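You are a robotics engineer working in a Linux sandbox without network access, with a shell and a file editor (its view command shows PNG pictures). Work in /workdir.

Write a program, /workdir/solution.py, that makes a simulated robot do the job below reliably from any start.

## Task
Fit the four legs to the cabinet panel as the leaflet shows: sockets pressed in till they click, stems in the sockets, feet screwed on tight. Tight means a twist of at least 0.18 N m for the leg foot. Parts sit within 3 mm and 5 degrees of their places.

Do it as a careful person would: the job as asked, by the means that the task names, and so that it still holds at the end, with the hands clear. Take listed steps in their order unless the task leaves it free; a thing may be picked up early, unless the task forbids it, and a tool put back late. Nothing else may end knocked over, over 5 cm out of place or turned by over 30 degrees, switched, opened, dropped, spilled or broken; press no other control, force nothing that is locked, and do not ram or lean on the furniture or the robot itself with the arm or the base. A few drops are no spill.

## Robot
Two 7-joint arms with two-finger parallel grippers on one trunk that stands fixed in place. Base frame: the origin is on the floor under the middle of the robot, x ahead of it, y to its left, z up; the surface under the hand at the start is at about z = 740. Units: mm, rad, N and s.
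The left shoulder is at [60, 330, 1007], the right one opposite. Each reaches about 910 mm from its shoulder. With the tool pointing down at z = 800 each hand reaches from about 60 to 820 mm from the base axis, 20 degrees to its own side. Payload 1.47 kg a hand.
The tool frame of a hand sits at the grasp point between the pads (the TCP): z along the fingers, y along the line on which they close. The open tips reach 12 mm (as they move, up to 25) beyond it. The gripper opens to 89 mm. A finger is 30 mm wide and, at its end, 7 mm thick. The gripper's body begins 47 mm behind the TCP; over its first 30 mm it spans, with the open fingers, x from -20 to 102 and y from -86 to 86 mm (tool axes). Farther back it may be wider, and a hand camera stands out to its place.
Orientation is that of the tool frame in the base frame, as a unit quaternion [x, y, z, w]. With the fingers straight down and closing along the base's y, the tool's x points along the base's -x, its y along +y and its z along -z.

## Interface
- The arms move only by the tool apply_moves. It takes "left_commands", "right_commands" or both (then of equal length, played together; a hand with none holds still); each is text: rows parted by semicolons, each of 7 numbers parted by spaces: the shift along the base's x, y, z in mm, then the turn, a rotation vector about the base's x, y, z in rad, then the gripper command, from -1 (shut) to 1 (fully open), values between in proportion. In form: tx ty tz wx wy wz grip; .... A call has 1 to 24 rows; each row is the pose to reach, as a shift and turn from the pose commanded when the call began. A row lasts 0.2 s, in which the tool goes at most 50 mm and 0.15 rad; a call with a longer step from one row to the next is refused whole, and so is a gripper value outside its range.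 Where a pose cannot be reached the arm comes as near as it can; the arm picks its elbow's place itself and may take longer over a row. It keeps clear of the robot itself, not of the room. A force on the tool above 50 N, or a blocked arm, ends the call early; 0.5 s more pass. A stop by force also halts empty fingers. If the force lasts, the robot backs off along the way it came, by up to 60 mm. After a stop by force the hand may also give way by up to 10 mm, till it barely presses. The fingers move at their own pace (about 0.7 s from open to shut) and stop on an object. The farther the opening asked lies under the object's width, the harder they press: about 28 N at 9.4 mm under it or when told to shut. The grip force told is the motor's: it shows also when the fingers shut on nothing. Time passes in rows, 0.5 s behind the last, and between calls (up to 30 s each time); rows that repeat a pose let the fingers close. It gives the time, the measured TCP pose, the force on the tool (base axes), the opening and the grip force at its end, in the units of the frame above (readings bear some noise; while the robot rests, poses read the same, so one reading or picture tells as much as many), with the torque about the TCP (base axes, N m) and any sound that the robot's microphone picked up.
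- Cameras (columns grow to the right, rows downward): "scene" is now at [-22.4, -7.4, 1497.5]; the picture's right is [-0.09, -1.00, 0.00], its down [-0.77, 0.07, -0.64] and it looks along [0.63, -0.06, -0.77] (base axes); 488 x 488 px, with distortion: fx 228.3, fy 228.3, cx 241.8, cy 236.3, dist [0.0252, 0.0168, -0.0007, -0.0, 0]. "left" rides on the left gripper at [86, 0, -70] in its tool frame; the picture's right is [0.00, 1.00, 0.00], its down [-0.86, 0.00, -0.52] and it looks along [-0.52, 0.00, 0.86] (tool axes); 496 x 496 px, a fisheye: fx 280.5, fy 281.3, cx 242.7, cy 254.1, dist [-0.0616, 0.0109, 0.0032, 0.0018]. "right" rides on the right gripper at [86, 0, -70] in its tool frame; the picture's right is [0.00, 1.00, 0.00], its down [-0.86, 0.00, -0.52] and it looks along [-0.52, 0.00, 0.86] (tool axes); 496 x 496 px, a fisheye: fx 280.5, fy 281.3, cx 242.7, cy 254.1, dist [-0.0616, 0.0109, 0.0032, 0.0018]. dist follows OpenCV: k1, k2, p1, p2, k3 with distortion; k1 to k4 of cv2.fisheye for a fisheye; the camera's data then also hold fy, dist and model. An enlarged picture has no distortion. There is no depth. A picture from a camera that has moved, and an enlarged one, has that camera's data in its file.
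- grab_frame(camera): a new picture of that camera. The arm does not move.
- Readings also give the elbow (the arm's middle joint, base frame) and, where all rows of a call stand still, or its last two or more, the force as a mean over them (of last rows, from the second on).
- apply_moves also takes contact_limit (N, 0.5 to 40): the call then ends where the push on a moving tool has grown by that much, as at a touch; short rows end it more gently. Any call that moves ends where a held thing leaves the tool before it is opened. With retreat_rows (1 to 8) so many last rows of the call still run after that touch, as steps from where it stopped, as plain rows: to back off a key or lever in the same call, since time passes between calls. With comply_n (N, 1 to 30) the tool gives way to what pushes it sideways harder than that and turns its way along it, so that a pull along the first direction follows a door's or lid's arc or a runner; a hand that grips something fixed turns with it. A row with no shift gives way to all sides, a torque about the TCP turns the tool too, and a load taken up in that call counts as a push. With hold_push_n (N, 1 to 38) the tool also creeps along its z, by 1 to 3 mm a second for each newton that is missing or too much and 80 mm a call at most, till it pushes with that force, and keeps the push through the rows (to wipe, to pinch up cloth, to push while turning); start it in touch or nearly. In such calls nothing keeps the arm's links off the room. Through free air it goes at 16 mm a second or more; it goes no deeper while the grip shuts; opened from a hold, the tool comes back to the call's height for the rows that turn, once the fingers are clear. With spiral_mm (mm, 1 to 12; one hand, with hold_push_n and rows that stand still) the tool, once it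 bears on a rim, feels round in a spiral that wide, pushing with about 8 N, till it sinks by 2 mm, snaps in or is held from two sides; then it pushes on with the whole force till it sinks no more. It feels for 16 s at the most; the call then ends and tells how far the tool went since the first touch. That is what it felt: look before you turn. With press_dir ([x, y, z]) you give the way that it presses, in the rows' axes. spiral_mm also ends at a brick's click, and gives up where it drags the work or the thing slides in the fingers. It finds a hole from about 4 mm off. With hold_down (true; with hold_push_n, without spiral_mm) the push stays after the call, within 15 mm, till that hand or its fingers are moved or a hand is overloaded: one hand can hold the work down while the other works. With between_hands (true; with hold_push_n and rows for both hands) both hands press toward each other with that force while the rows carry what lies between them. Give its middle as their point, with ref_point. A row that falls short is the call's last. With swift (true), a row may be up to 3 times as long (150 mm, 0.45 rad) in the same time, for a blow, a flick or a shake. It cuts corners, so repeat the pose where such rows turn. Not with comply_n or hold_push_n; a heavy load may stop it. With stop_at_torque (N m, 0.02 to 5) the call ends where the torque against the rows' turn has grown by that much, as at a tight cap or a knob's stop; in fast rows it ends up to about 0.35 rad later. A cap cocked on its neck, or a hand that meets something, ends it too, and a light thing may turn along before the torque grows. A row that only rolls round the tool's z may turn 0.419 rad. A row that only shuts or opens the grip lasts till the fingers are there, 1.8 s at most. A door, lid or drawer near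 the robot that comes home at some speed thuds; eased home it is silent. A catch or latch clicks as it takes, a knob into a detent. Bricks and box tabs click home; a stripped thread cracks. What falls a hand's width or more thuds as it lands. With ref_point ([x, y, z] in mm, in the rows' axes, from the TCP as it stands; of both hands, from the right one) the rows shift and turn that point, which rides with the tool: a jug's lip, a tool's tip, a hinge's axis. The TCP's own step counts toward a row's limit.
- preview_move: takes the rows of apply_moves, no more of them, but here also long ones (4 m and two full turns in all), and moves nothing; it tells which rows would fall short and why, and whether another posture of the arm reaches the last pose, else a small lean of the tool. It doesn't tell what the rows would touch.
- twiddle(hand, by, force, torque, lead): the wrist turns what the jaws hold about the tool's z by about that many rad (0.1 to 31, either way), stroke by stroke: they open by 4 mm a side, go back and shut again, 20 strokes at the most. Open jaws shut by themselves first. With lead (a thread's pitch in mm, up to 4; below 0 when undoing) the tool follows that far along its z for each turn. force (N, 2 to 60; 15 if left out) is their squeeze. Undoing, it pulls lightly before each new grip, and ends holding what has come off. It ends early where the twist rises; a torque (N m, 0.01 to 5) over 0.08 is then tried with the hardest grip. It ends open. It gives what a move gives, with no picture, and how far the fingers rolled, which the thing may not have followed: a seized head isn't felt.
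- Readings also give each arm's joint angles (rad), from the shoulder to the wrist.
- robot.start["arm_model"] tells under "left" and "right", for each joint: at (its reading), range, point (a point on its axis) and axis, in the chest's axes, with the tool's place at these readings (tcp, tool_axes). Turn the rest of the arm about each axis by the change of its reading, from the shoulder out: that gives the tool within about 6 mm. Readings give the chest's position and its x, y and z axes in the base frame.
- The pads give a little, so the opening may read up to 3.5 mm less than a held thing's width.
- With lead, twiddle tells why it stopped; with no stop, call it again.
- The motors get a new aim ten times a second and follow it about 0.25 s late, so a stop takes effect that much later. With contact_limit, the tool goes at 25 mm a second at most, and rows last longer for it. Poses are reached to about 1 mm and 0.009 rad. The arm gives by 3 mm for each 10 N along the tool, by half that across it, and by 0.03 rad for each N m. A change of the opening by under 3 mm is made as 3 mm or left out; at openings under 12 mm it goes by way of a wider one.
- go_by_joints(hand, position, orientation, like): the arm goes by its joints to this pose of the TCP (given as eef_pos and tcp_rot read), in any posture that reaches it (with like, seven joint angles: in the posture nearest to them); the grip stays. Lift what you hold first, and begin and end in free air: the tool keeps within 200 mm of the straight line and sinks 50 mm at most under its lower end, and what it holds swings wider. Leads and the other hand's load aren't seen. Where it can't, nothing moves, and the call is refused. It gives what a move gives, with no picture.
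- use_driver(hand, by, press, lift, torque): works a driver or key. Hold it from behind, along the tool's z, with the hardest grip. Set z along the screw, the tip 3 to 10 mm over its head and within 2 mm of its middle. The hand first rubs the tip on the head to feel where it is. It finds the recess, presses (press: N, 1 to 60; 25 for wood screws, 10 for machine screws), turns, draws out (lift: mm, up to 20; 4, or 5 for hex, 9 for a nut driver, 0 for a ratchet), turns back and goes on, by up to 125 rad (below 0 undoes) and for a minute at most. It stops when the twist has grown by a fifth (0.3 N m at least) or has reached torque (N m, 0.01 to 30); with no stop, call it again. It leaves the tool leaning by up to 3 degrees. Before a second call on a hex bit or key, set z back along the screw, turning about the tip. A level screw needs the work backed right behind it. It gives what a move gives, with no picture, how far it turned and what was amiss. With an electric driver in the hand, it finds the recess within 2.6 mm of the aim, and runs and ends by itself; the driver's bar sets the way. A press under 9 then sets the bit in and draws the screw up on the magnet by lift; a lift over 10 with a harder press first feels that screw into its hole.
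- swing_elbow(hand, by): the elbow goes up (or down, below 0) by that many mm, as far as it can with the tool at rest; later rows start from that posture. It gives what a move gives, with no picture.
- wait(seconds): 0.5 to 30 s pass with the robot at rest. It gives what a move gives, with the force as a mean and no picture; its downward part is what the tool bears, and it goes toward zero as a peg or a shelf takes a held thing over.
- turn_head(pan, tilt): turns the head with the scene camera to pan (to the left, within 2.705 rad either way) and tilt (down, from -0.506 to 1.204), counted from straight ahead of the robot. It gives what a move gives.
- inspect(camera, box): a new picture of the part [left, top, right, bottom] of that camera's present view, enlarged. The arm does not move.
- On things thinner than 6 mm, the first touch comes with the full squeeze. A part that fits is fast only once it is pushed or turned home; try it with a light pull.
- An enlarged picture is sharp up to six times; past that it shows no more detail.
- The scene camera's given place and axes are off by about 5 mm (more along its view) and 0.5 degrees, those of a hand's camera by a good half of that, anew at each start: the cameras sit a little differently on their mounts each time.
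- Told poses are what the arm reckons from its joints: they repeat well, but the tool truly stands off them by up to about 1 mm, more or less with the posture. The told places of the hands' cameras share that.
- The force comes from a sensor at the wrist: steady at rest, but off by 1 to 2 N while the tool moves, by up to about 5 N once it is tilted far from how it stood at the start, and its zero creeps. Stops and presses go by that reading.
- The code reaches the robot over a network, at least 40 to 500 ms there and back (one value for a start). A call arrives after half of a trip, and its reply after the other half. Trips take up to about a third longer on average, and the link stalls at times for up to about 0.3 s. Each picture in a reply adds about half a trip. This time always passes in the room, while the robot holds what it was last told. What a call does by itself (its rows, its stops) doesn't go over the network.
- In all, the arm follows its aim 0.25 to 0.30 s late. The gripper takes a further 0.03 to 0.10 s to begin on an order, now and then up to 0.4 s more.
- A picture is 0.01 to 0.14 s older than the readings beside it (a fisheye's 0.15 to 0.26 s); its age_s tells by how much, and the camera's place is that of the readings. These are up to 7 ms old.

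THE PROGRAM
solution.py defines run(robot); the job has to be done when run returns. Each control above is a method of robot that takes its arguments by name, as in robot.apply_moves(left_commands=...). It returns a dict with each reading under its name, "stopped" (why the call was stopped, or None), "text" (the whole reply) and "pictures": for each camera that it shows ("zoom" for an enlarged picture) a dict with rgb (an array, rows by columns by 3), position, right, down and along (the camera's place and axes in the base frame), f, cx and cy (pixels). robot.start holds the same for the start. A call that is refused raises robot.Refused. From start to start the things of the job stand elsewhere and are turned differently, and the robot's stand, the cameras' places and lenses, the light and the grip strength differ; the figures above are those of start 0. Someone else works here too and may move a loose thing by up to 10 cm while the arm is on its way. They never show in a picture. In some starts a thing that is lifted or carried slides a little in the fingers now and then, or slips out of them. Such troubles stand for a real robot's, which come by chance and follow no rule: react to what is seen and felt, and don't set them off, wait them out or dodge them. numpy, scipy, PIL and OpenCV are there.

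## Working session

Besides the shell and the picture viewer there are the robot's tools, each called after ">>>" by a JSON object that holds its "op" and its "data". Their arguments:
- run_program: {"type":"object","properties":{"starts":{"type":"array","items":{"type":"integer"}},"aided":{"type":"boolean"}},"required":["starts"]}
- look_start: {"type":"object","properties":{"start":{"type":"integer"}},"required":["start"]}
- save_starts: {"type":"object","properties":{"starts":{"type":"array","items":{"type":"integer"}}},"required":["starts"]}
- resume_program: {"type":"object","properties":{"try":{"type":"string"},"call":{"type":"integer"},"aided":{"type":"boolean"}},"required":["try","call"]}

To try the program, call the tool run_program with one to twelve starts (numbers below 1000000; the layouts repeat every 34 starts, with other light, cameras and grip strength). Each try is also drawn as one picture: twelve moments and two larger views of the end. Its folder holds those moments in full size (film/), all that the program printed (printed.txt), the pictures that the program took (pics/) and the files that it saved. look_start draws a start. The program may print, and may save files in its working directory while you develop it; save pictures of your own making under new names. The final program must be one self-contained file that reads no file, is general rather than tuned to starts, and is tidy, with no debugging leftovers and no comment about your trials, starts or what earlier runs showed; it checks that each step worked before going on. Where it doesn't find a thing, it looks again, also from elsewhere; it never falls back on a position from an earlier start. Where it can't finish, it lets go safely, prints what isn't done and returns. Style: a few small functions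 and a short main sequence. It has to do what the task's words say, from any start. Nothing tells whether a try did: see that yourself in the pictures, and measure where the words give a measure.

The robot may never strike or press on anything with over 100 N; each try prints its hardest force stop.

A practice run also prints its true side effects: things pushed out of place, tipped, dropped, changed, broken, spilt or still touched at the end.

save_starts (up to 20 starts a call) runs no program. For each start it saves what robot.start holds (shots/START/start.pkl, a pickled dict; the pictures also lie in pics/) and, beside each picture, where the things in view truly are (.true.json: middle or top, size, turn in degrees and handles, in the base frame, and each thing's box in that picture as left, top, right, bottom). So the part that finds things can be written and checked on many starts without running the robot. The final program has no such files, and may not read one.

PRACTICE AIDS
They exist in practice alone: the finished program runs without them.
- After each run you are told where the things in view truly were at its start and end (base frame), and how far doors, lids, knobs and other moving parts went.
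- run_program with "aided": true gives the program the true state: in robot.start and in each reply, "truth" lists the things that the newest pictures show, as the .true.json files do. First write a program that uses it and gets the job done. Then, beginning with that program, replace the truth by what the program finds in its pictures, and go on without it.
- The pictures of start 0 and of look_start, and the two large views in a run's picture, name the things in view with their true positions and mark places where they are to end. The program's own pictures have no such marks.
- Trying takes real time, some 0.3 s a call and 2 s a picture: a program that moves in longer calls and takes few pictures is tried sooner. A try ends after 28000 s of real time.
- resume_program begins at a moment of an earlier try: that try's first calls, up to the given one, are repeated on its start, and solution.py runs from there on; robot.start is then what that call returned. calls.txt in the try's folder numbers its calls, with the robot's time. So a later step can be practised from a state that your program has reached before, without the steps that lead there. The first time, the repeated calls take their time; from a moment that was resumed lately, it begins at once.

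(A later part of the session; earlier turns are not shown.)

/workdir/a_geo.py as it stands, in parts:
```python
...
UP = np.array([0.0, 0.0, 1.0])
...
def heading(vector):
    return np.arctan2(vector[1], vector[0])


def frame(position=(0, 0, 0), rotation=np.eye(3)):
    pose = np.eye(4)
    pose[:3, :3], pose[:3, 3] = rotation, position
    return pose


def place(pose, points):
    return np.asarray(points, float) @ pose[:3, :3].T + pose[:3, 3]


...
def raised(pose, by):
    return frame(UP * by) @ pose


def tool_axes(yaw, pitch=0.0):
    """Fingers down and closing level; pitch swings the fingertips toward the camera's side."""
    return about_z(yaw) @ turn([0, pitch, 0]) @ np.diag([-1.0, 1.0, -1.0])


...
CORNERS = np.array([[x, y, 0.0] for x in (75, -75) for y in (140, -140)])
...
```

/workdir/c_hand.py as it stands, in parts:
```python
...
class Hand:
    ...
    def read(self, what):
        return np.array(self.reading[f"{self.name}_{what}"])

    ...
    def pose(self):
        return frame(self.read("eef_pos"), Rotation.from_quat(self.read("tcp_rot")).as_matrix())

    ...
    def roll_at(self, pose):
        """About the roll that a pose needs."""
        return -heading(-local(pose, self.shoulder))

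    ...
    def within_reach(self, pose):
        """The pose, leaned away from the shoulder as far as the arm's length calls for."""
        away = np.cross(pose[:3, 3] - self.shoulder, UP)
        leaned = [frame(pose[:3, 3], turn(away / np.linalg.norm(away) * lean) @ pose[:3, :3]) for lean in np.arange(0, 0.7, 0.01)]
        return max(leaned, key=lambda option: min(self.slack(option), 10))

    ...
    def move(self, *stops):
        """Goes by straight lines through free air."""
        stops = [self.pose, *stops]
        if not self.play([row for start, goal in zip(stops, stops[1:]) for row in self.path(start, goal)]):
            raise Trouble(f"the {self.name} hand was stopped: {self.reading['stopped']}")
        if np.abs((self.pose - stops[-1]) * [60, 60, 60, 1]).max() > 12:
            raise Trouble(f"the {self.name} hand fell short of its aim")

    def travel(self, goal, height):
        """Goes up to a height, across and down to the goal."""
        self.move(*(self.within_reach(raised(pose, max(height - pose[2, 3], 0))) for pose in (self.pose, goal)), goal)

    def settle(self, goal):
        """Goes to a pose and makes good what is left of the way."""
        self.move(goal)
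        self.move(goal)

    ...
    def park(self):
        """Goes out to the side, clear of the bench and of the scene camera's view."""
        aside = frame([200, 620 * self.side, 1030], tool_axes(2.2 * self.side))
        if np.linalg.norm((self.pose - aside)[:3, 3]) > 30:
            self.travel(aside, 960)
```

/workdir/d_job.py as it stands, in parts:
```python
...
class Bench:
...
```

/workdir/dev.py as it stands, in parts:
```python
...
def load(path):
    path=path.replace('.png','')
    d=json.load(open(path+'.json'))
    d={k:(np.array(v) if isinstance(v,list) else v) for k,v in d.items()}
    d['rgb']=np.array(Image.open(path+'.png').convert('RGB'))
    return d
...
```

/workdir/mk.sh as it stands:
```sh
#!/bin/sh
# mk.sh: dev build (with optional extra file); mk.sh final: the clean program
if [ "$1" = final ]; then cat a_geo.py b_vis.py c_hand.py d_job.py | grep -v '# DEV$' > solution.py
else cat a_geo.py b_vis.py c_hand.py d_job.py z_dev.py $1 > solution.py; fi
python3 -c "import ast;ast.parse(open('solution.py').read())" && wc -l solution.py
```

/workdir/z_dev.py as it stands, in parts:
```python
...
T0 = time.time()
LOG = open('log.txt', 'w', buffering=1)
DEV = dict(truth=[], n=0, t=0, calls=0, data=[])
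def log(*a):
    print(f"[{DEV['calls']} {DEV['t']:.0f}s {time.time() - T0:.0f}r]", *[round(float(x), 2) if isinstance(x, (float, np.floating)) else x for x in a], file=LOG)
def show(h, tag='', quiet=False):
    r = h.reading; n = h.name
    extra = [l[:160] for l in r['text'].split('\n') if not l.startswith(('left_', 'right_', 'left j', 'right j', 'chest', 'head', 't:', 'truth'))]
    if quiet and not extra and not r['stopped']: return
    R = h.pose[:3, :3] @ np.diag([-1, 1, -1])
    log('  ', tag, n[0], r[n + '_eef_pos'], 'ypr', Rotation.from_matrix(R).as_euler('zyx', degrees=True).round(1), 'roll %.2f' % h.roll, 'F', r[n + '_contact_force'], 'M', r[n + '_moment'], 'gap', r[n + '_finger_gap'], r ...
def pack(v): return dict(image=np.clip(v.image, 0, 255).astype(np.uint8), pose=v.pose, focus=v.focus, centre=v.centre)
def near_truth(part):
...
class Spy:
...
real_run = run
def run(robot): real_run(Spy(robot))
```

```bash
cd /workdir && cat runs/016_start0/log.txt | cut -c1-330
```

```text
[15 29s 24r] calibrate left [6, 6, 6, 6] [-0.2 -0.4 -1.2] [0.3 0.2 0.1] [615.2 -49.6 770. ] rms 0.06
[28 54s 44r] calibrate right [6, 6, 6, 6] [ 1.1 -0.3  1.9] [-0.2  0.   0. ] [614.1 -48.6 770. ] rms 0.09
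[28 54s 44r] calibrate scene [12] [  4.    2.3 -13.4] [ 0.6 -0.2 -0.3] [614.6 -49.1 770. ] rms 0.08
[32 60s 51r] SURVEY 1 10 fitted 0 foo [446 -42 755] 1531/1.00; soc [517 245 758] 1958/1.00; soc [515 329 758] 1862/1.00; ste [ 520 -342  790] 1679/0.89; soc [637 227 758] 2178/1.00; soc [540 443 758] 2331/1.00; foo [ 647 -327  755] 1734/1.00; foo [ 737 -342  755] 1859/1.00; ste [ 777 -232  790] 1245/0.70; ste [ 724 -471  790] 26
[32 60s 51r] MOVE left socket [539.5 442.5 757.5] [90.  0.] corner 0
[35 67s 56r]    loose 2 socket [541.8 442.5 757.5] moved [ 2.3 -0.  -0. ] 0.1 tilt 0.0 share 0.95 err [-0.2 -0.5  0.5] dyaw -0.5 truetilt 0
[38 72s 60r]    gripped l [541.5, 443.0, 781.6] ypr [-166.6   -0.1    0.5] roll -0.77 F [0.1, -0.1, 0.3] M [0.02, 0.01, 0.0] gap 38.5 27.8 
[41 77s 70r]    held 3 socket [689.6  91.7 836.7] moved [ 0.6  0.7 -0.4] 0.5 tilt 0.6 share 1.00 err [-0.4 -0.3 -0.3] dyaw 0.3 truetilt 0
[41 77s 70r] holes [2 1 0] [ 0.9 -0.8  0. ]
[44 81s 74r]    lined up l [689.7, 91.0, 815.3] ypr [179.4  -0.2   0.5] roll -0.79 F [0.1, 0.3, -0.1] M [-0.04, 0.01, 0.0] gap 38.5 28.0 
[45 83s 78r]    play 10 {'hold_push_n': 10, 'comply_n': 1.5} l [689.4, 90.5, 806.9] ypr [179.9  -0.1  -0.1] roll -0.80 F [-1.0, 0.2, 9.3] M [-0.02, 0.03, 0.03] gap 38.5 28.1 
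[46 87s 85r]    play 15 {'hold_push_n': 38, 'comply_n': 1.5} l [689.7, 90.4, 799.1] ypr [180.   -0.3  -0. ] roll -0.81 F [2.5, -0.4, 37.0] M [-0.09, 0.16, -0.11] gap 38.5 28.1 ['heard: snap']
[47 90s 91r]    play 12 {'hold_push_n': 1, 'comply_n': 1.5} l [689.4, 90.4, 799.3] ypr [-180.    -0.7    0.1] roll -0.82 F [2.0, -1.8, 0.7] M [0.23, 0.25, -0.06] gap 38.5 27.9 
[47 90s 91r] proud -2.64
[49 92s 93r] MOVE left socket [514.7 329.3 757.5] [90.  0.] corner 2
[52 96s 97r]    loose 4 socket [516.6 329.2 757.5] moved [ 1.9 -0.  -0. ] 0.1 tilt 0.0 share 0.98 err [0.6 0.2 0.5] dyaw -0.4 truetilt 0
[55 100s 100r]    gripped l [517.4, 329.4, 781.1] ypr [124.5  -0.1   0.1] roll 0.14 F [0.0, -0.1, 0.3] M [0.01, 0.01, 0.0] gap 38.5 28.1 
[58 106s 108r]    held 5 socket [538.9  91.4 837.2] moved [-0.   0.8 -0.4] -0.1 tilt 0.4 share 1.00 err [-0.1  0.4 -0.8] dyaw 0.2 truetilt 0
[58 106s 108r] holes [7 8 6] [ 1.2 -0.1  0. ]
[61 109s 112r]    lined up l [540.9, 91.0, 815.1] ypr [-179.8   -0.1    0.3] roll -1.11 F [0.5, 0.0, -0.1] M [-0.01, 0.07, 0.0] gap 38.5 27.8 
[62 111s 116r]    play 10 {'hold_push_n': 10, 'comply_n': 1.5} l [540.1, 90.3, 806.6] ypr [-179.9   -0.3    0.2] roll -1.12 F [-0.9, 1.1, 9.0] M [0.02, 0.08, -0.02] gap 38.5 27.7 
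[63 115s 123r]    play 15 {'hold_push_n': 38, 'comply_n': 1.5} l [540.4, 90.3, 799.4] ypr [180.   -0.7  -0.1] roll -1.13 F [-0.2, 1.0, 38.1] M [0.11, 0.06, 0.03] gap 38.5 28.0 ['heard: snap']
[64 118s 129r]    play 12 {'hold_push_n': 1, 'comply_n': 1.5} l [540.5, 90.5, 799.6] ypr [180.   -0.6  -0.3] roll -1.12 F [0.5, -0.4, 0.5] M [-0.2, -0.01, 0.03] gap 38.5 27.8 
[64 118s 129r] proud -1.91
[66 120s 131r] MOVE left socket [517.4 245.2 757.5] [165.   0.] corner None
[69 124s 135r]    loose 6 socket [518.9 244.7 757.5] moved [ 1.4 -0.4 -0. ] -0.7 tilt 0.0 share 0.97 err [-0.1 -0.3  0.5] dyaw -0.1 truetilt 0
[72 128s 139r]    gripped l [519.7, 245.0, 781.5] ypr [168.6  -0.    0.3] roll -0.75 F [0.1, 0.0, 0.1] M [0.0, 0.01, 0.0] gap 42.7 27.6 
[73 133s 146r]    play 19  l [608.5, -26.5, 897.1] ypr [151.2  -0.1   0.1] roll -0.57 F [0.0, 0.1, -0.1] M [0.0, 0.0, 0.0] gap 42.7 28.3 ['left hand out of reach, approached as far as the arm can: row 14 (row 14: joint 1 at its end (1 is at the shoulder); short by 5.0 mm and 0.0 rad)']
[73 133s 146r] TROUBLE the left hand fell short of its aim
[74 135s 148r]    play 7  l [607.1, -29.7, 896.2] ypr [151.2  -0.1   0.1] roll -0.58 F [0.1, 0.1, -0.3] M [0.0, 0.01, 0.01] gap 42.7 27.6 ['left hand out of reach, approached as far as the arm can: row 2 (row 2: joint 1 at its end (1 is at the shoulder); short by 10.0 mm and 0.017 rad)']
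[76 136s 149r]    play 3  l [607.1, -28.9, 900.1] ypr [151.2  -0.1   0.1] roll -0.57 F [0.0, 0.1, 0.2] M [0.0, -0.01, 0.0] gap 63.7 0.1 ['left hand out of reach, approached as far as the arm can: row 1 (row 1: joint 1 at its end (1 is at the shoulder); short by 12.0 mm and 0.0 rad)']
[77 137s 150r]    play 22  l [607.9, -27.8, 907.6] ypr [151.6  -0.1   0.1] roll -0.57 F [0.1, -0.1, 0.2] M [0.02, 0.02, 0.0] gap 63.7 0.1 ['left hand out of reach, approached as far as the arm can: row 1 (row 1: joint 1 at its end (1 is at the shoulder); short by 8.0 mm and 0.0 rad)']
```

View /workdir/runs/016_start0/film.png

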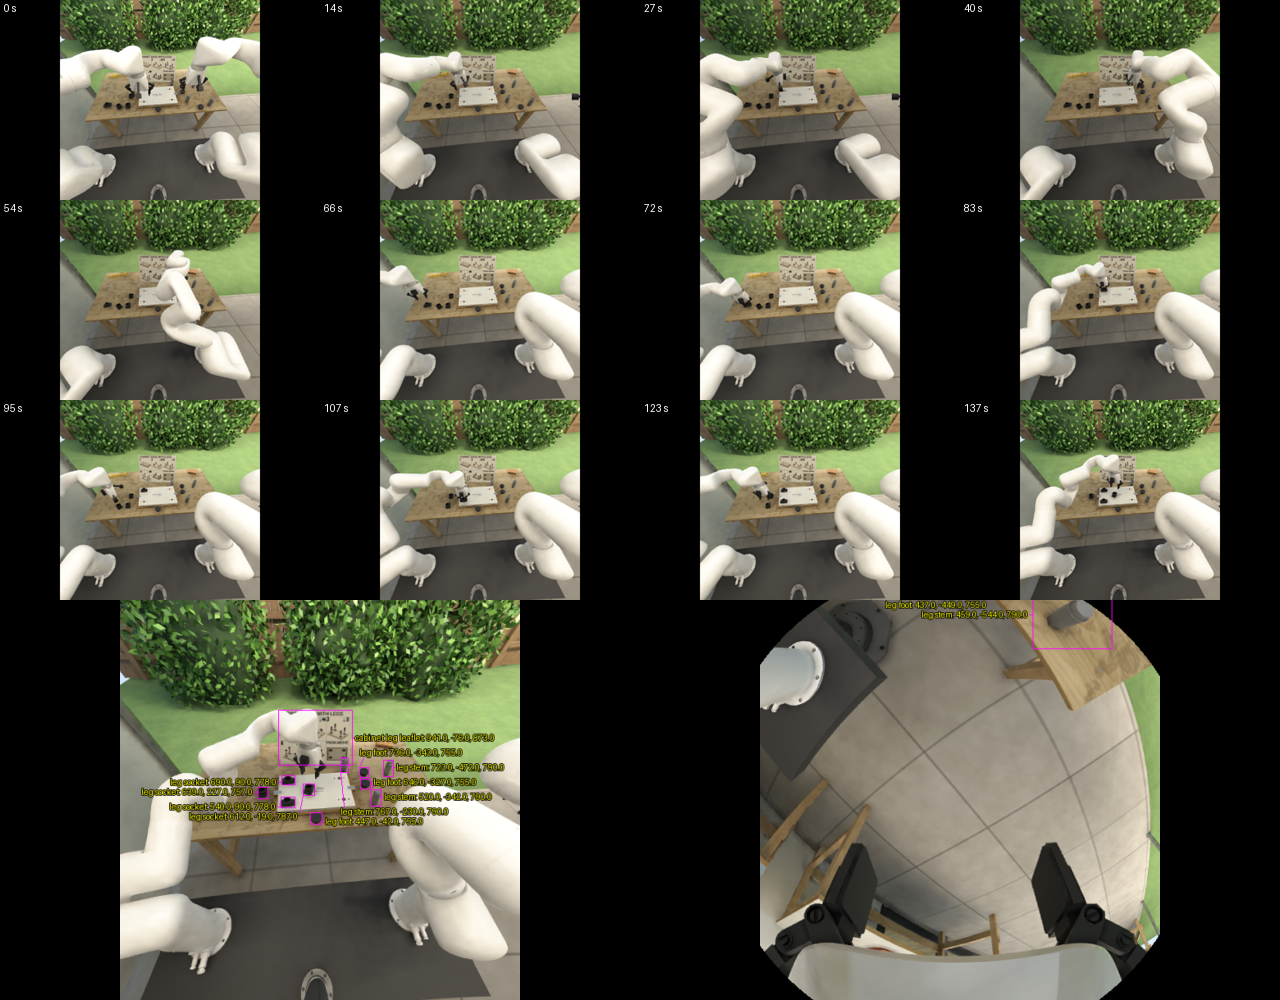

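```bash
cd /workdir && python3 -c "
import pickle
s=pickle.load(open('shots/0/start.pkl','rb'))
for h in ('left','right'):
    m=s['arm_model'][h]
    for k,v in m.items(): print(h,k,v)
"; ls runs/016_start0; head -c 1500 runs/016_start0/calls.txt; ls runs/016_start0/film
```

```text
left at [0.69761, -0.2056, -0.01658, 2.00661, -0.00384, 1.34094, -2.45899]
left range [[-3.05433, 3.05433], [-2.02458, 2.05949], [-3.05433, 3.05433], [-0.05236, 3.15905], [-3.05433, 3.05433], [-1.65806, 3.10669], [-3.05433, 3.05433]]
left point [[60.0, 330.0, 0.0], [60.0, 330.0, 0.0], [14.2, 368.4, 286.8], [54.1, 336.1, 297.5], [326.8, 114.9, 294.8], [326.8, 114.9, 294.8], [385.8, 67.0, 197.8]]
left axis [[0.0, 0.0, -1.0], [0.6424, 0.7664, 0.0], [0.1564, -0.1311, -0.979], [0.6299, 0.7767, -0.0034], [-0.7557, 0.6139, 0.2282], [0.6306, 0.7761, 0.0004], [0.0, -0.0005, 1.0]]
left slides [False, False, False, False, False, False, False]
left tcp [385.8, 67.1, 48.0]
left tool_axes [[-1.0, -0.0003, 0.0], [-0.0003, 1.0, 0.0005], [0.0, 0.0005, -1.0]]
right at [1.30481, -0.73705, -0.72606, 2.15286, -0.46391, 1.58301, -2.42548]
right range [[-3.05433, 3.05433], [-2.02458, 2.05949], [-3.05433, 3.05433], [-0.05236, 3.15905], [-3.05433, 3.05433], [-1.65806, 3.10669], [-3.05433, 3.05433]]
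right point [[60.0, -330.0, 0.0], [60.0, -330.0, 0.0], [8.2, -520.0, 216.9], [49.5, -501.1, 243.3], [329.7, -302.8, 317.1], [329.7, -302.8, 317.1], [387.2, -252.9, 220.1]]
right axis [[0.0, 0.0, 1.0], [-0.9649, 0.2628, 0.0], [-0.1766, -0.6485, 0.7404], [-0.5923, 0.6708, 0.4463], [0.7538, 0.657, 0.0129], [-0.6571, 0.7538, -0.0013], [0.0014, -0.0005, -1.0]]
right slides [False, False, False, False, False, False, False]
right tcp [387.4, -253.0, 70.3]
right tool_axes [[-1.0, -0.0008, -0.0014], [-0.0008, 1.0, -0.0005], [0.0014, -0.0005, -1.0]]
calls.txt
d001_survey.pkl
d002_loose_socket.pkl
d003_held_socket.pkl
d004_loose_socket.pkl
d005_held_socket.pkl
d006_loose_socket.pkl
film
film.png
log.txt
pics
printed.txt
solution.py
1 4.4 s apply_moves
2 8.8 s apply_moves
3 8.9 s inspect
4 13.0 s apply_moves
5 14.4 s wait
6 14.5 s inspect
7 17.9 s apply_moves
8 19.3 s wait
9 19.4 s inspect
10 22.6 s apply_moves
11 24.0 s wait
12 24.1 s inspect
13 27.3 s apply_moves
14 28.7 s wait
15 28.8 s inspect
16 34.4 s apply_moves
17 38.1 s apply_moves
18 39.5 s wait
19 39.6 s inspect
20 43.0 s apply_moves
21 44.4 s wait
22 44.5 s inspect
23 47.7 s apply_moves
24 49.1 s wait
25 49.2 s inspect
26 52.5 s apply_moves
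27 53.8 s wait
28 53.9 s inspect
29 59.7 s apply_moves
30 59.7 s inspect
31 59.9 s inspect
32 60.0 s inspect
33 65.9 s apply_moves
34 67.3 s wait
35 67.4 s inspect
36 69.0 s apply_moves
37 69.9 s apply_moves
38 71.6 s apply_moves
39 76.0 s apply_moves
40 77.4 s wait
41 77.5 s inspect
42 78.8 s apply_moves
43 79.8 s apply_moves
44 80.6 s apply_moves
45 83.2 s apply_moves
46 86.8 s apply_moves
47 89.8 s apply_moves
48 90.8 s apply_moves
49 92.1 s apply_moves
50 95.0 s apply_moves
51 96.3 s wait
52 96.4 s inspect
53 98.2 s apply_moves
54 99.0 s apply_moves
55 100.5 s apply_moves
56 104.2 s apply_moves
57 105.5 s wait
58 105.6 s inspect
59 106.9 s apply_moves
60 107.9 s apply_moves
61 108.7 s apply_moves
62 111.3 s apply_moves
63 114.9 s apply_moves
64 117.9 s apply_moves
65 119.1 s apply_moves
66 120.3 s apply_moves
67 123.0 s apply_moves
68 124.3 s wait
69 124.4 s inspect
70 126.2 s apply_moves
71 127.0 s apply_moves
72 128.5 s apply_moves
73 132.8 s apply_moves
74 134.7 s apply_moves
75 135.7 s apply_moves
00_0s.png
01_14s.png
02_27s.png
03_40s.png
04_54s.png
05_66s.png
06_72s.png
07_83s.png
08_95s.png
09_107s.png
10_123s.png
11_137s.png
```

```bash
cd /workdir && python3 - <<'E'
s=open('z_dev.py').read()
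s=s.replace("""    if quiet and not extra and not r['stopped']: return
""","""    if quiet and not extra and not r['stopped']:
        if DEV.get('joints', True): print('        q', n[0], np.round(r[n + '_eef_pos']), np.array2string(np.array(r[n + '_joint angles']), precision=2), r[n + '_elbow'], file=JLOG)
        return
""").replace("LOG = open('log.txt', 'w', buffering=1)","LOG = open('log.txt', 'w', buffering=1); JLOG = open('joints.txt', 'w', buffering=1)").replace("print('        q', n[0]","print(DEV['calls'], n[0]")
open('z_dev.py','w').write(s)
open('tmp/x1.py','w').write('''
def run(robot):
    robot = Spy(robot)
    bench = Bench(robot)
    bench.panel = frame([615, -50, 770])
    L, R = bench.hands
    bench.park()
    for hand in bench.hands:
        own = place(bench.panel, CORNERS[CORNERS[:, 1] * hand.side > 0])
        middle = own.mean(0) - [40, 0, 0]
        for around, height in ((1.0, 180), (2.4, 110), (3.8, 180), (5.2, 180)):
            axes = tool_axes(heading(middle - hand.shoulder) + hand.side * around)
            bench.travel(hand, hand.within_reach(frame(middle + UP * height, axes)))
    bench.park()
    for p, y in (([541, 443, 880], -166), ([690, 90, 880], 180), ([517, 329, 880], 124), ([540, 90, 880], 180), ([519, 245, 880], 168)):
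        bench.travel(L, frame(p, tool_axes(np.radians(y))))
    for hand in bench.hands:
        like = [0.0, 0.3, 0, 1.6, 0, 1.2, 0]
        t = DEV['t']
        hand.reading = robot.go_by_joints(hand=hand.name, position=[480, 330 * hand.side, 1000], orientation=list(Rotation.from_matrix(tool_axes(np.pi)).as_quat()), like=like)
        log(hand.reading['text'], DEV['t'] - t)
''')
E
./mk.sh tmp/x1.py
```

```text
1075 solution.py
```

>>> {"op": "run_program", "data": {"starts": [0], "aided": true}}

```text
start 0: the program ran to its end; ended at 69 s after 19 calls; force stops 0; side effects: none; picture: runs/017_start0/film.png
truly, at the start (base frame, mm): leg stem middle [723.0, -472.0, 790.0], turned -67.0 degrees; leg stem middle [459.0, -544.0, 790.0], turned -87.0 degrees; leg stem middle [767.0, -230.0, 790.0], turned -145.0 degrees; leg stem middle [520.0, -342.0, 790.0], turned 154.0 degrees; leg socket middle [519.0, 245.0, 757.0], turned 4.0 degrees; leg foot middle [447.0, -42.0, 755.0], turned -111.0 degrees; leg socket middle [542.0, 443.0, 757.0], turned 104.0 degrees; leg foot middle [437.0, -449.0, 755.0], turned -90.0 degrees; leg socket middle [639.0, 227.0, 757.0], turned 3.0 degrees; leg foot middle [646.0, -327.0, 755.0], turned 157.0 degrees; leg socket middle [516.0, 329.0, 757.0], turned 35.0 degrees; leg foot middle [736.0, -343.0, 755.0], turned 78.0 degrees
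truly, at the end (base frame, mm): leg stem middle [723.0, -472.0, 790.0], turned -67.0 degrees; leg stem middle [459.0, -544.0, 790.0], turned -87.0 degrees; leg stem middle [767.0, -230.0, 790.0], turned -145.0 degrees; leg stem middle [520.0, -342.0, 790.0], turned 154.0 degrees; leg socket middle [519.0, 245.0, 757.0], turned 4.0 degrees; leg foot middle [447.0, -42.0, 755.0], turned -111.0 degrees; leg socket middle [542.0, 443.0, 757.0], turned 104.0 degrees; leg foot middle [437.0, -449.0, 755.0], turned -90.0 degrees; leg socket middle [639.0, 227.0, 757.0], turned 3.0 degrees; leg foot middle [646.0, -327.0, 755.0], turned 157.0 degrees; leg socket middle [516.0, 329.0, 757.0], turned 35.0 degrees; leg foot middle [736.0, -343.0, 755.0], turned 78.0 degrees
```

```bash
cd /workdir && cat runs/017_start0/joints.txt runs/017_start0/log.txt | cut -c1-250
```

```text
1 l [ 200.  620. 1030.] [-0.22 -0.73 -0.66  2.33 -0.43  1.44 -1.63] [-107.8, 325.0, 1253.1]
2 r [ 200. -621. 1030.] [ 0.22 -1.04 -0.85  2.29 -0.71  1.67 -1.32] [-162.2, -419.1, 1184.0]
3 l [575.  89. 949.] [ 0.54  0.35 -0.12  1.64  0.04  1.16 -2.17] [191.0, 258.9, 1264.1]
4 l [575.  91. 881.] [ 0.7   0.42 -0.3   1.76  0.14  0.98 -0.84] [196.8, 235.1, 1254.0]
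5 l [575.  90. 950.] [ 0.89  0.38 -0.54  1.65  0.21  1.16  0.52] [176.0, 229.0, 1262.0]
6 l [574.  90. 949.] [ 1.06  0.44 -0.76  1.65  0.32  1.18  1.85] [169.1, 208.9, 1257.1]
7 l [ 200.  619. 1030.] [ 0.69 -1.52 -0.79  2.23 -0.98  2.13 -0.98] [-140.9, 542.9, 1059.0]
8 r [ 575. -190.  950.] [ 1.18  0.41 -1.06  1.79  0.39  1.17 -2.42] [156.0, -217.9, 1266.1]
9 r [ 575. -190.  880.] [ 1.28  0.68 -1.22  1.87  0.71  1.13 -1.22] [165.0, -154.9, 1224.1]
10 r [ 575. -190.  950.] [ 1.38  0.84 -1.52  1.75  0.85  1.41  0.1 ] [153.0, -124.1, 1201.1]
11 r [ 575. -189.  950.] [ 1.37  1.03 -1.65  1.73  1.03  1.56  1.42] [162.0, -95.9, 1160.9]
12 r [ 200. -620. 1030.] [ 1.5   0.6  -2.74  2.35  0.23  1.35 -2.29] [89.0, -206.1, 1276.0]
13 l [541. 443. 880.] [ 1.67 -1.03 -1.56  1.99 -1.07  1.37  0.72] [137.9, 574.1, 1159.0]
14 l [690.  91. 881.] [ 2.94 -1.18 -1.87  1.04 -1.08  1.52  0.77] [340.9, 335.9, 1105.1]
15 l [517. 328. 880.] [ 1.8  -1.15 -1.44  2.12 -1.15  1.46 -0.18] [171.9, 575.1, 1133.9]
16 l [540.  90. 880.] [ 2.51 -0.96 -1.69  1.83 -1.    1.32  1.09] [288.0, 432.0, 1168.9]
17 l [519. 245. 880.] [ 1.99 -1.   -1.51  2.1  -1.04  1.34  0.69] [208.0, 531.9, 1167.9]
[18 65s 44r] t: 64.6
left_eef_pos: [479.9, 330.0, 999.4]
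left_tcp_rot: [1.0, 0.0, -0.001, 0.002]
left_contact_force: [0.2, 0.3, 0.0]
left_moment: [-0.03, 0.02, 0.0]
left_finger_gap: 88.9
left_grip_force: 0.0
left_joint angles: [0.012, -0.185, -0.012, 2.145, 0.002, 1.183, 0.0]
left_elbow: [57.9, 330.8, 1305.0]
right_eef_pos: [200.2, -620.0, 1030.3]
right_tcp_rot: [0.891, 0.454, -0.001, 0.004]
right_contact_force: [0.4, 0.0, 0.0]
right_moment: [0.01, 0.06, 0.0]
right_finger_gap: 88.9
right_grip_force: 0.0
right_joint angles: [1.499, 0.602, -2.737, 2.354, 0.23, 1.349, -2.293]
right_elbow: [89.9, -206.0, 1276.2]
chest position: [0.1, 0.2, 1007.1]
chest axes: [[1.0, 0.0, -0.0001], [0.0, 1.0, -0.0001], [0.0001, 0.0001, 1.0]]
head pan, tilt: [-0.093, 0.881] 3.0
[19 69s 47r] t: 68.7
left_eef_pos: [479.9, 330.0, 999.7]
left_tcp_rot: [1.0, 0.001, 0.0, 0.0]
left_contact_force: [-0.1, 0.0, 0.3]
left_moment: [0.0, -0.02, 0.0]
left_finger_gap: 88.9
left_grip_force: 0.1
left_joint angles: [0.014, -0.185, -0.012, 2.145, -0.002, 1.183, 0.003]
left_elbow: [57.9, 330.8, 1305.0]
right_eef_pos: [480.0, -330.0, 1000.0]
right_tcp_rot: [1.0, 0.001, -0.001, 0.0]
right_contact_force: [0.2, -0.1, 0.0]
right_moment: [0.0, 0.01, -0.01]
right_finger_gap: 88.9
right_grip_force: 0.1
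right_joint angles: [0.014, -0.183, -0.014, 2.143, -0.002, 1.183, -0.002]
right_elbow: [58.1, -330.9, 1305.2]
chest position: [0.0, 0.1, 1007.1]
chest axes: [[1.0, 0.0, 0.0], [0.0, 1.0, 0.0], [0.0, 0.0, 1.0]]
head pan, tilt: [-0.093, 0.881] 4.1
```

```bash
cd /workdir && python3 - <<'E'
s=open('c_hand.py').read()
old=s[s.index('    def travel(self, goal, height):'):s.index('    def settle(self, goal):')]
new='''    def swing(self, goal):
        """Goes by the joints to a pose, and ends with the elbow up."""
        like = [-self.side * heading(goal[:3, 3] - self.shoulder), 0.3, 0, 1.6, 0, 1.2, -self.side * self.roll_at(goal)]
        try:
            self.reading = self.robot.go_by_joints(hand=self.name, position=goal[:3, 3].tolist(), like=like,
                                                   orientation=Rotation.from_matrix(goal[:3, :3]).as_quat().tolist())
            show(self, "swing", quiet=True)  # DEV
        except self.robot.Refused as why:
            log("REFUSED swing", why)  # DEV
            self.move(goal)

    def travel(self, goal, height):
        """Goes up to a height, across and down to the goal."""
        if abs(self.read("joint angles")[2]) > 0.45:
            self.rise(height + 30)
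            self.swing(self.pose)
        self.move(*(self.within_reach(raised(pose, max(height - pose[2, 3], 0))) for pose in (self.pose, goal)), goal)

    def rise(self, height):
        if self.pose[2, 3] < height - 3:
            self.move(self.within_reach(raised(self.pose, height - self.pose[2, 3])))

'''
s=s.replace(old,new)
s=s.replace('''        if np.linalg.norm((self.pose - aside)[:3, 3]) > 30:
            self.travel(aside, 960)''','''        if np.linalg.norm((self.pose - aside)[:3, 3]) > 30:
            self.rise(970)
            self.swing(aside)''')
open('c_hand.py','w').write(s)
E
./mk.sh
```

```text
1073 solution.py
```

>>> {"op": "run_program", "data": {"starts": [0], "aided": true}}

```text
start 0: the program ran to its end; ended at 201 s after 113 calls; force stops 0; side effects: none; picture: runs/018_start0/film.png
truly, at the start (base frame, mm): leg stem middle [723.0, -472.0, 790.0], turned -67.0 degrees; leg stem middle [459.0, -544.0, 790.0], turned -87.0 degrees; leg stem middle [767.0, -230.0, 790.0], turned -145.0 degrees; leg stem middle [520.0, -342.0, 790.0], turned 154.0 degrees; leg socket middle [519.0, 245.0, 757.0], turned 4.0 degrees; leg foot middle [447.0, -42.0, 755.0], turned -111.0 degrees; leg socket middle [542.0, 443.0, 757.0], turned 104.0 degrees; leg foot middle [437.0, -449.0, 755.0], turned -90.0 degrees; leg socket middle [639.0, 227.0, 757.0], turned 3.0 degrees; leg foot middle [646.0, -327.0, 755.0], turned 157.0 degrees; leg socket middle [516.0, 329.0, 757.0], turned 35.0 degrees; leg foot middle [736.0, -343.0, 755.0], turned 78.0 degrees
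truly, at the end (base frame, mm): 
Not done: no socket can be gripped. Still to fit: 2 x socket, 4 x stem, 4 x foot
```

```bash
cd /workdir && cat runs/018_start0/log.txt | cut -c1-300
```

```text
[16 28s 24r] calibrate left [6, 6, 6, 6] [ 0.2  0.1 -1.1] [0.4 0.1 0.1] [615.1 -49.5 770. ] rms 0.04
[31 56s 49r] calibrate right [6, 6, 6, 6] [ 1.2 -0.4  2.2] [-0.2  0.   0.1] [614.5 -48.5 770. ] rms 0.08
[31 56s 49r] calibrate scene [12] [  3.3   2.1 -13.4] [ 0.6 -0.1 -0.2] [614.8 -49.  770. ] rms 0.07
[36 63s 58r] SURVEY 1 12 fitted 0 foo [447 -42 755] 1529/1.00; soc [518 245 758] 1982/1.00; soc [515 330 758] 1938/1.00; foo [ 438 -449  755] 1652/1.00; ste [ 520 -342  790] 1733/0.89; soc [637 227 758] 2153/1.00; soc [540 443 758] 2293/1.00; ste [ 460 -545  790] 1956/0.91; foo [ 647 -326  755] 1701
[36 63s 58r] MOVE left socket [540.2 442.9 757.5] [90.  0.] corner 0
[39 71s 65r]    loose 2 socket [541.4 442.7 757.5] moved [ 1.2 -0.2 -0. ] 0.2 tilt 0.0 share 0.98 err [-0.6 -0.3  0.5] dyaw -0.5 truetilt 0
[42 75s 68r]    gripped l [541.8, 442.2, 781.8] ypr [-166.7   -0.3    0.2] roll -0.28 F [0.3, 0.1, 0.2] M [-0.02, 0.03, 0.0] gap 38.5 28.0 
[45 81s 78r]    play 15  l [633.3, 225.1, 908.9] ypr [-175.    -0.1    0.3] roll -0.32 F [0.0, -0.1, 0.3] M [0.01, 0.01, 0.0] gap 0.0 22.0 ['heard: thud', 'stopped in row 9 (left hand): the held thing left the tool; the commanded pose is now the measured one']
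[45 81s 78r] TROUBLE the left hand was stopped: stopped in row 9 (left hand): the held thing left the tool; the commanded pose is now the measured one
[51 87s 92r] SURVEY 3 10 fitted 0 foo [447 -42 755] 1531/1.00; soc [517 245 758] 2102/1.00; foo [ 438 -449  755] 1644/1.00; ste [ 520 -342  790] 1589/0.85; soc [637 227 758] 2143/1.00; ste [ 460 -545  790] 1885/0.89; foo [ 647 -327  755] 1728/1.00; foo [ 737 -342  755] 1891/1.00; ste [ 778 -232  790
[51 87s 92r] MOVE left socket [517.4 244.8 757.5] [90.  0.] corner 0
[54 100s 100r]    loose 4 socket [518.3 244.3 757.5] moved [ 0.9 -0.4 -0. ] -0.7 tilt 0.0 share 0.94 err [0.3 0.3 0.5] dyaw 0.4 truetilt 0
[57 104s 104r]    gripped l [518.9, 243.6, 782.4] ypr [93.3 -0.  -0.2] roll 1.03 F [0.3, 0.0, 6.6] M [-0.05, 0.02, 0.0] gap 38.8 28.3 
[62 112s 116r]    held 5 socket [690.1  91.  838.6] moved [ 0.9 -0.1  1.2] 0.6 tilt 0.1 share 0.55 err [-10.9  -0.   -0.4] dyaw 2.6 truetilt 10
[62 112s 116r] TROUBLE the socket has slid in the fingers
[64 118s 124r]    play 10 {'contact_limit': 2.5} l [596.0, -49.0, 812.6] ypr [150.   0.  -0.] roll -0.10 F [0.0, 0.2, 0.7] M [-0.02, -0.01, 0.0] gap 38.8 27.9 ["stopped in row 9 (left hand): the force on the tool changed by as much as was asked; the commanded pose now lies on the row's line, as far 
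[71 125s 135r] SURVEY 6 12 fitted 0 foo [447 -42 755] 1523/1.00; foo [ 438 -449  755] 1659/1.00; foo FALLEN [610 -44 785] 958/0.68; soc FALLEN [548 293 758] 1932/0.89; soc [507 338 758] 1639/0.91; ste [ 520 -342  790] 1788/0.91; soc [637 227 758] 2136/1.00; ste [ 460 -545  790] 1909/0.89; foo [ 647 
[71 125s 135r] MOVE left socket [637.3 227.5 757.5] [90.  0.] corner 0
[74 136s 142r]    loose 7 socket [638.3 226.9 757.5] moved [ 1.  -0.6 -0. ] -0.4 tilt 0.0 share 0.99 err [-0.7 -0.1  0.5] dyaw 0.1 truetilt 0
[77 140s 145r]    gripped l [637.3, 226.6, 782.0] ypr [93.4 -0.2 -0.1] roll 1.03 F [0.1, 0.1, 0.2] M [-0.01, 0.03, 0.0] gap 38.5 28.2 
[82 148s 156r]    held 8 socket [689.2  89.9 837.3] moved [-0.4 -1.2 -0.1] 0.7 tilt 0.5 share 1.00 err [-0.8 -0.1  0.3] dyaw 0.5 truetilt 1
[82 148s 156r] holes [1 2 0] [ 0.1 -0.8  0. ]
[85 151s 160r]    lined up l [690.3, 90.9, 814.6] ypr [179.8  -0.2   0.3] roll -0.29 F [0.1, -0.1, 0.0] M [0.02, 0.01, 0.0] gap 38.5 27.7 
[86 154s 163r]    play 10 {'hold_push_n': 10, 'comply_n': 1.5} l [690.0, 90.6, 808.0] ypr [179.8  -0.3  -0. ] roll -0.29 F [-1.7, 0.1, 9.4] M [0.04, 0.07, 0.02] gap 38.5 27.9 
[87 158s 169r]    play 15 {'hold_push_n': 38, 'comply_n': 1.5} l [690.2, 90.4, 799.4] ypr [180.   -1.1  -0.1] roll -0.30 F [-0.8, 0.6, 37.7] M [0.11, 0.1, 0.02] gap 38.5 28.4 ['heard: snap']
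[88 161s 174r]    play 12 {'hold_push_n': 1, 'comply_n': 1.5} l [690.2, 90.5, 799.5] ypr [180.   -1.1  -0.1] roll -0.30 F [3.3, -1.1, 1.7] M [0.13, 0.15, -0.09] gap 38.5 28.0 
[88 161s 174r] proud -2.59
[90 163s 176r] MOVE left socket [506.7 338.3 757.5] [90.  0.] corner 2
[93 167s 179r]    loose 9 socket [508.  338.  757.5] moved [ 1.4 -0.3 -0. ] -0.6 tilt 0.0 share 0.96 err [0.  0.  0.5] dyaw -0.7 truetilt 0
[96 171s 182r]    gripped l [507.6, 338.0, 781.2] ypr [119.2  -0.2   0. ] roll 1.12 F [0.2, 0.0, 0.3] M [0.0, 0.02, 0.0] gap 38.5 27.3 
[99 176s 189r]    held 10 socket [539.5  90.  837.4] moved [-0.  -0.6 -0.1] -0.2 tilt 0.1 share 1.00 
[99 176s 189r] holes [7 8 6] [ 0.4 -0.5  0. ]
[102 180s 193r]    lined up l [539.9, 90.8, 813.7] ypr [-179.8    0.     0.1] roll -0.46 F [0.0, 0.1, -0.3] M [-0.01, -0.01, 0.0] gap 38.5 27.7 
[103 182s 197r]    play 10 {'hold_push_n': 10, 'comply_n': 1.5} l [539.8, 89.9, 806.7] ypr [180.    0.    0.5] roll -0.46 F [-1.5, 0.3, 9.4] M [0.02, 0.07, 0.02] gap 38.5 28.1 
[104 186s 204r]    play 15 {'hold_push_n': 38, 'comply_n': 1.5} l [539.6, 90.2, 799.3] ypr [180.   -0.5  -0. ] roll -0.46 F [-0.2, -0.1, 38.4] M [-0.03, 0.17, 0.04] gap 38.5 27.8 ['heard: snap']
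[105 189s 210r]    play 12 {'hold_push_n': 1, 'comply_n': 1.5} l [539.3, 90.3, 799.6] ypr [-180.    -1.     0.1] roll -0.47 F [3.6, -1.5, 0.2] M [0.23, 0.22, -0.29] gap 38.5 27.7 
[105 189s 210r] proud -1.69
[107 191s 212r] TROUBLE no socket can be gripped
[112 196s 222r] SURVEY 11 10 fitted 2 foo [447 -42 755] 1535/1.00; foo [ 438 -449  755] 1644/1.00; foo FALLEN [609 -43 785] 890/0.65; ste [ 520 -342  790] 1779/0.91; soc FALLEN [550 290 758] 2294/1.00; ste [ 460 -544  790] 1937/0.91; foo [ 647 -326  755] 1730/1.00; foo [ 737 -342  755] 1879/1.00; st
[112 196s 222r] TROUBLE no socket can be gripped
[113 196s 225r] END []
```

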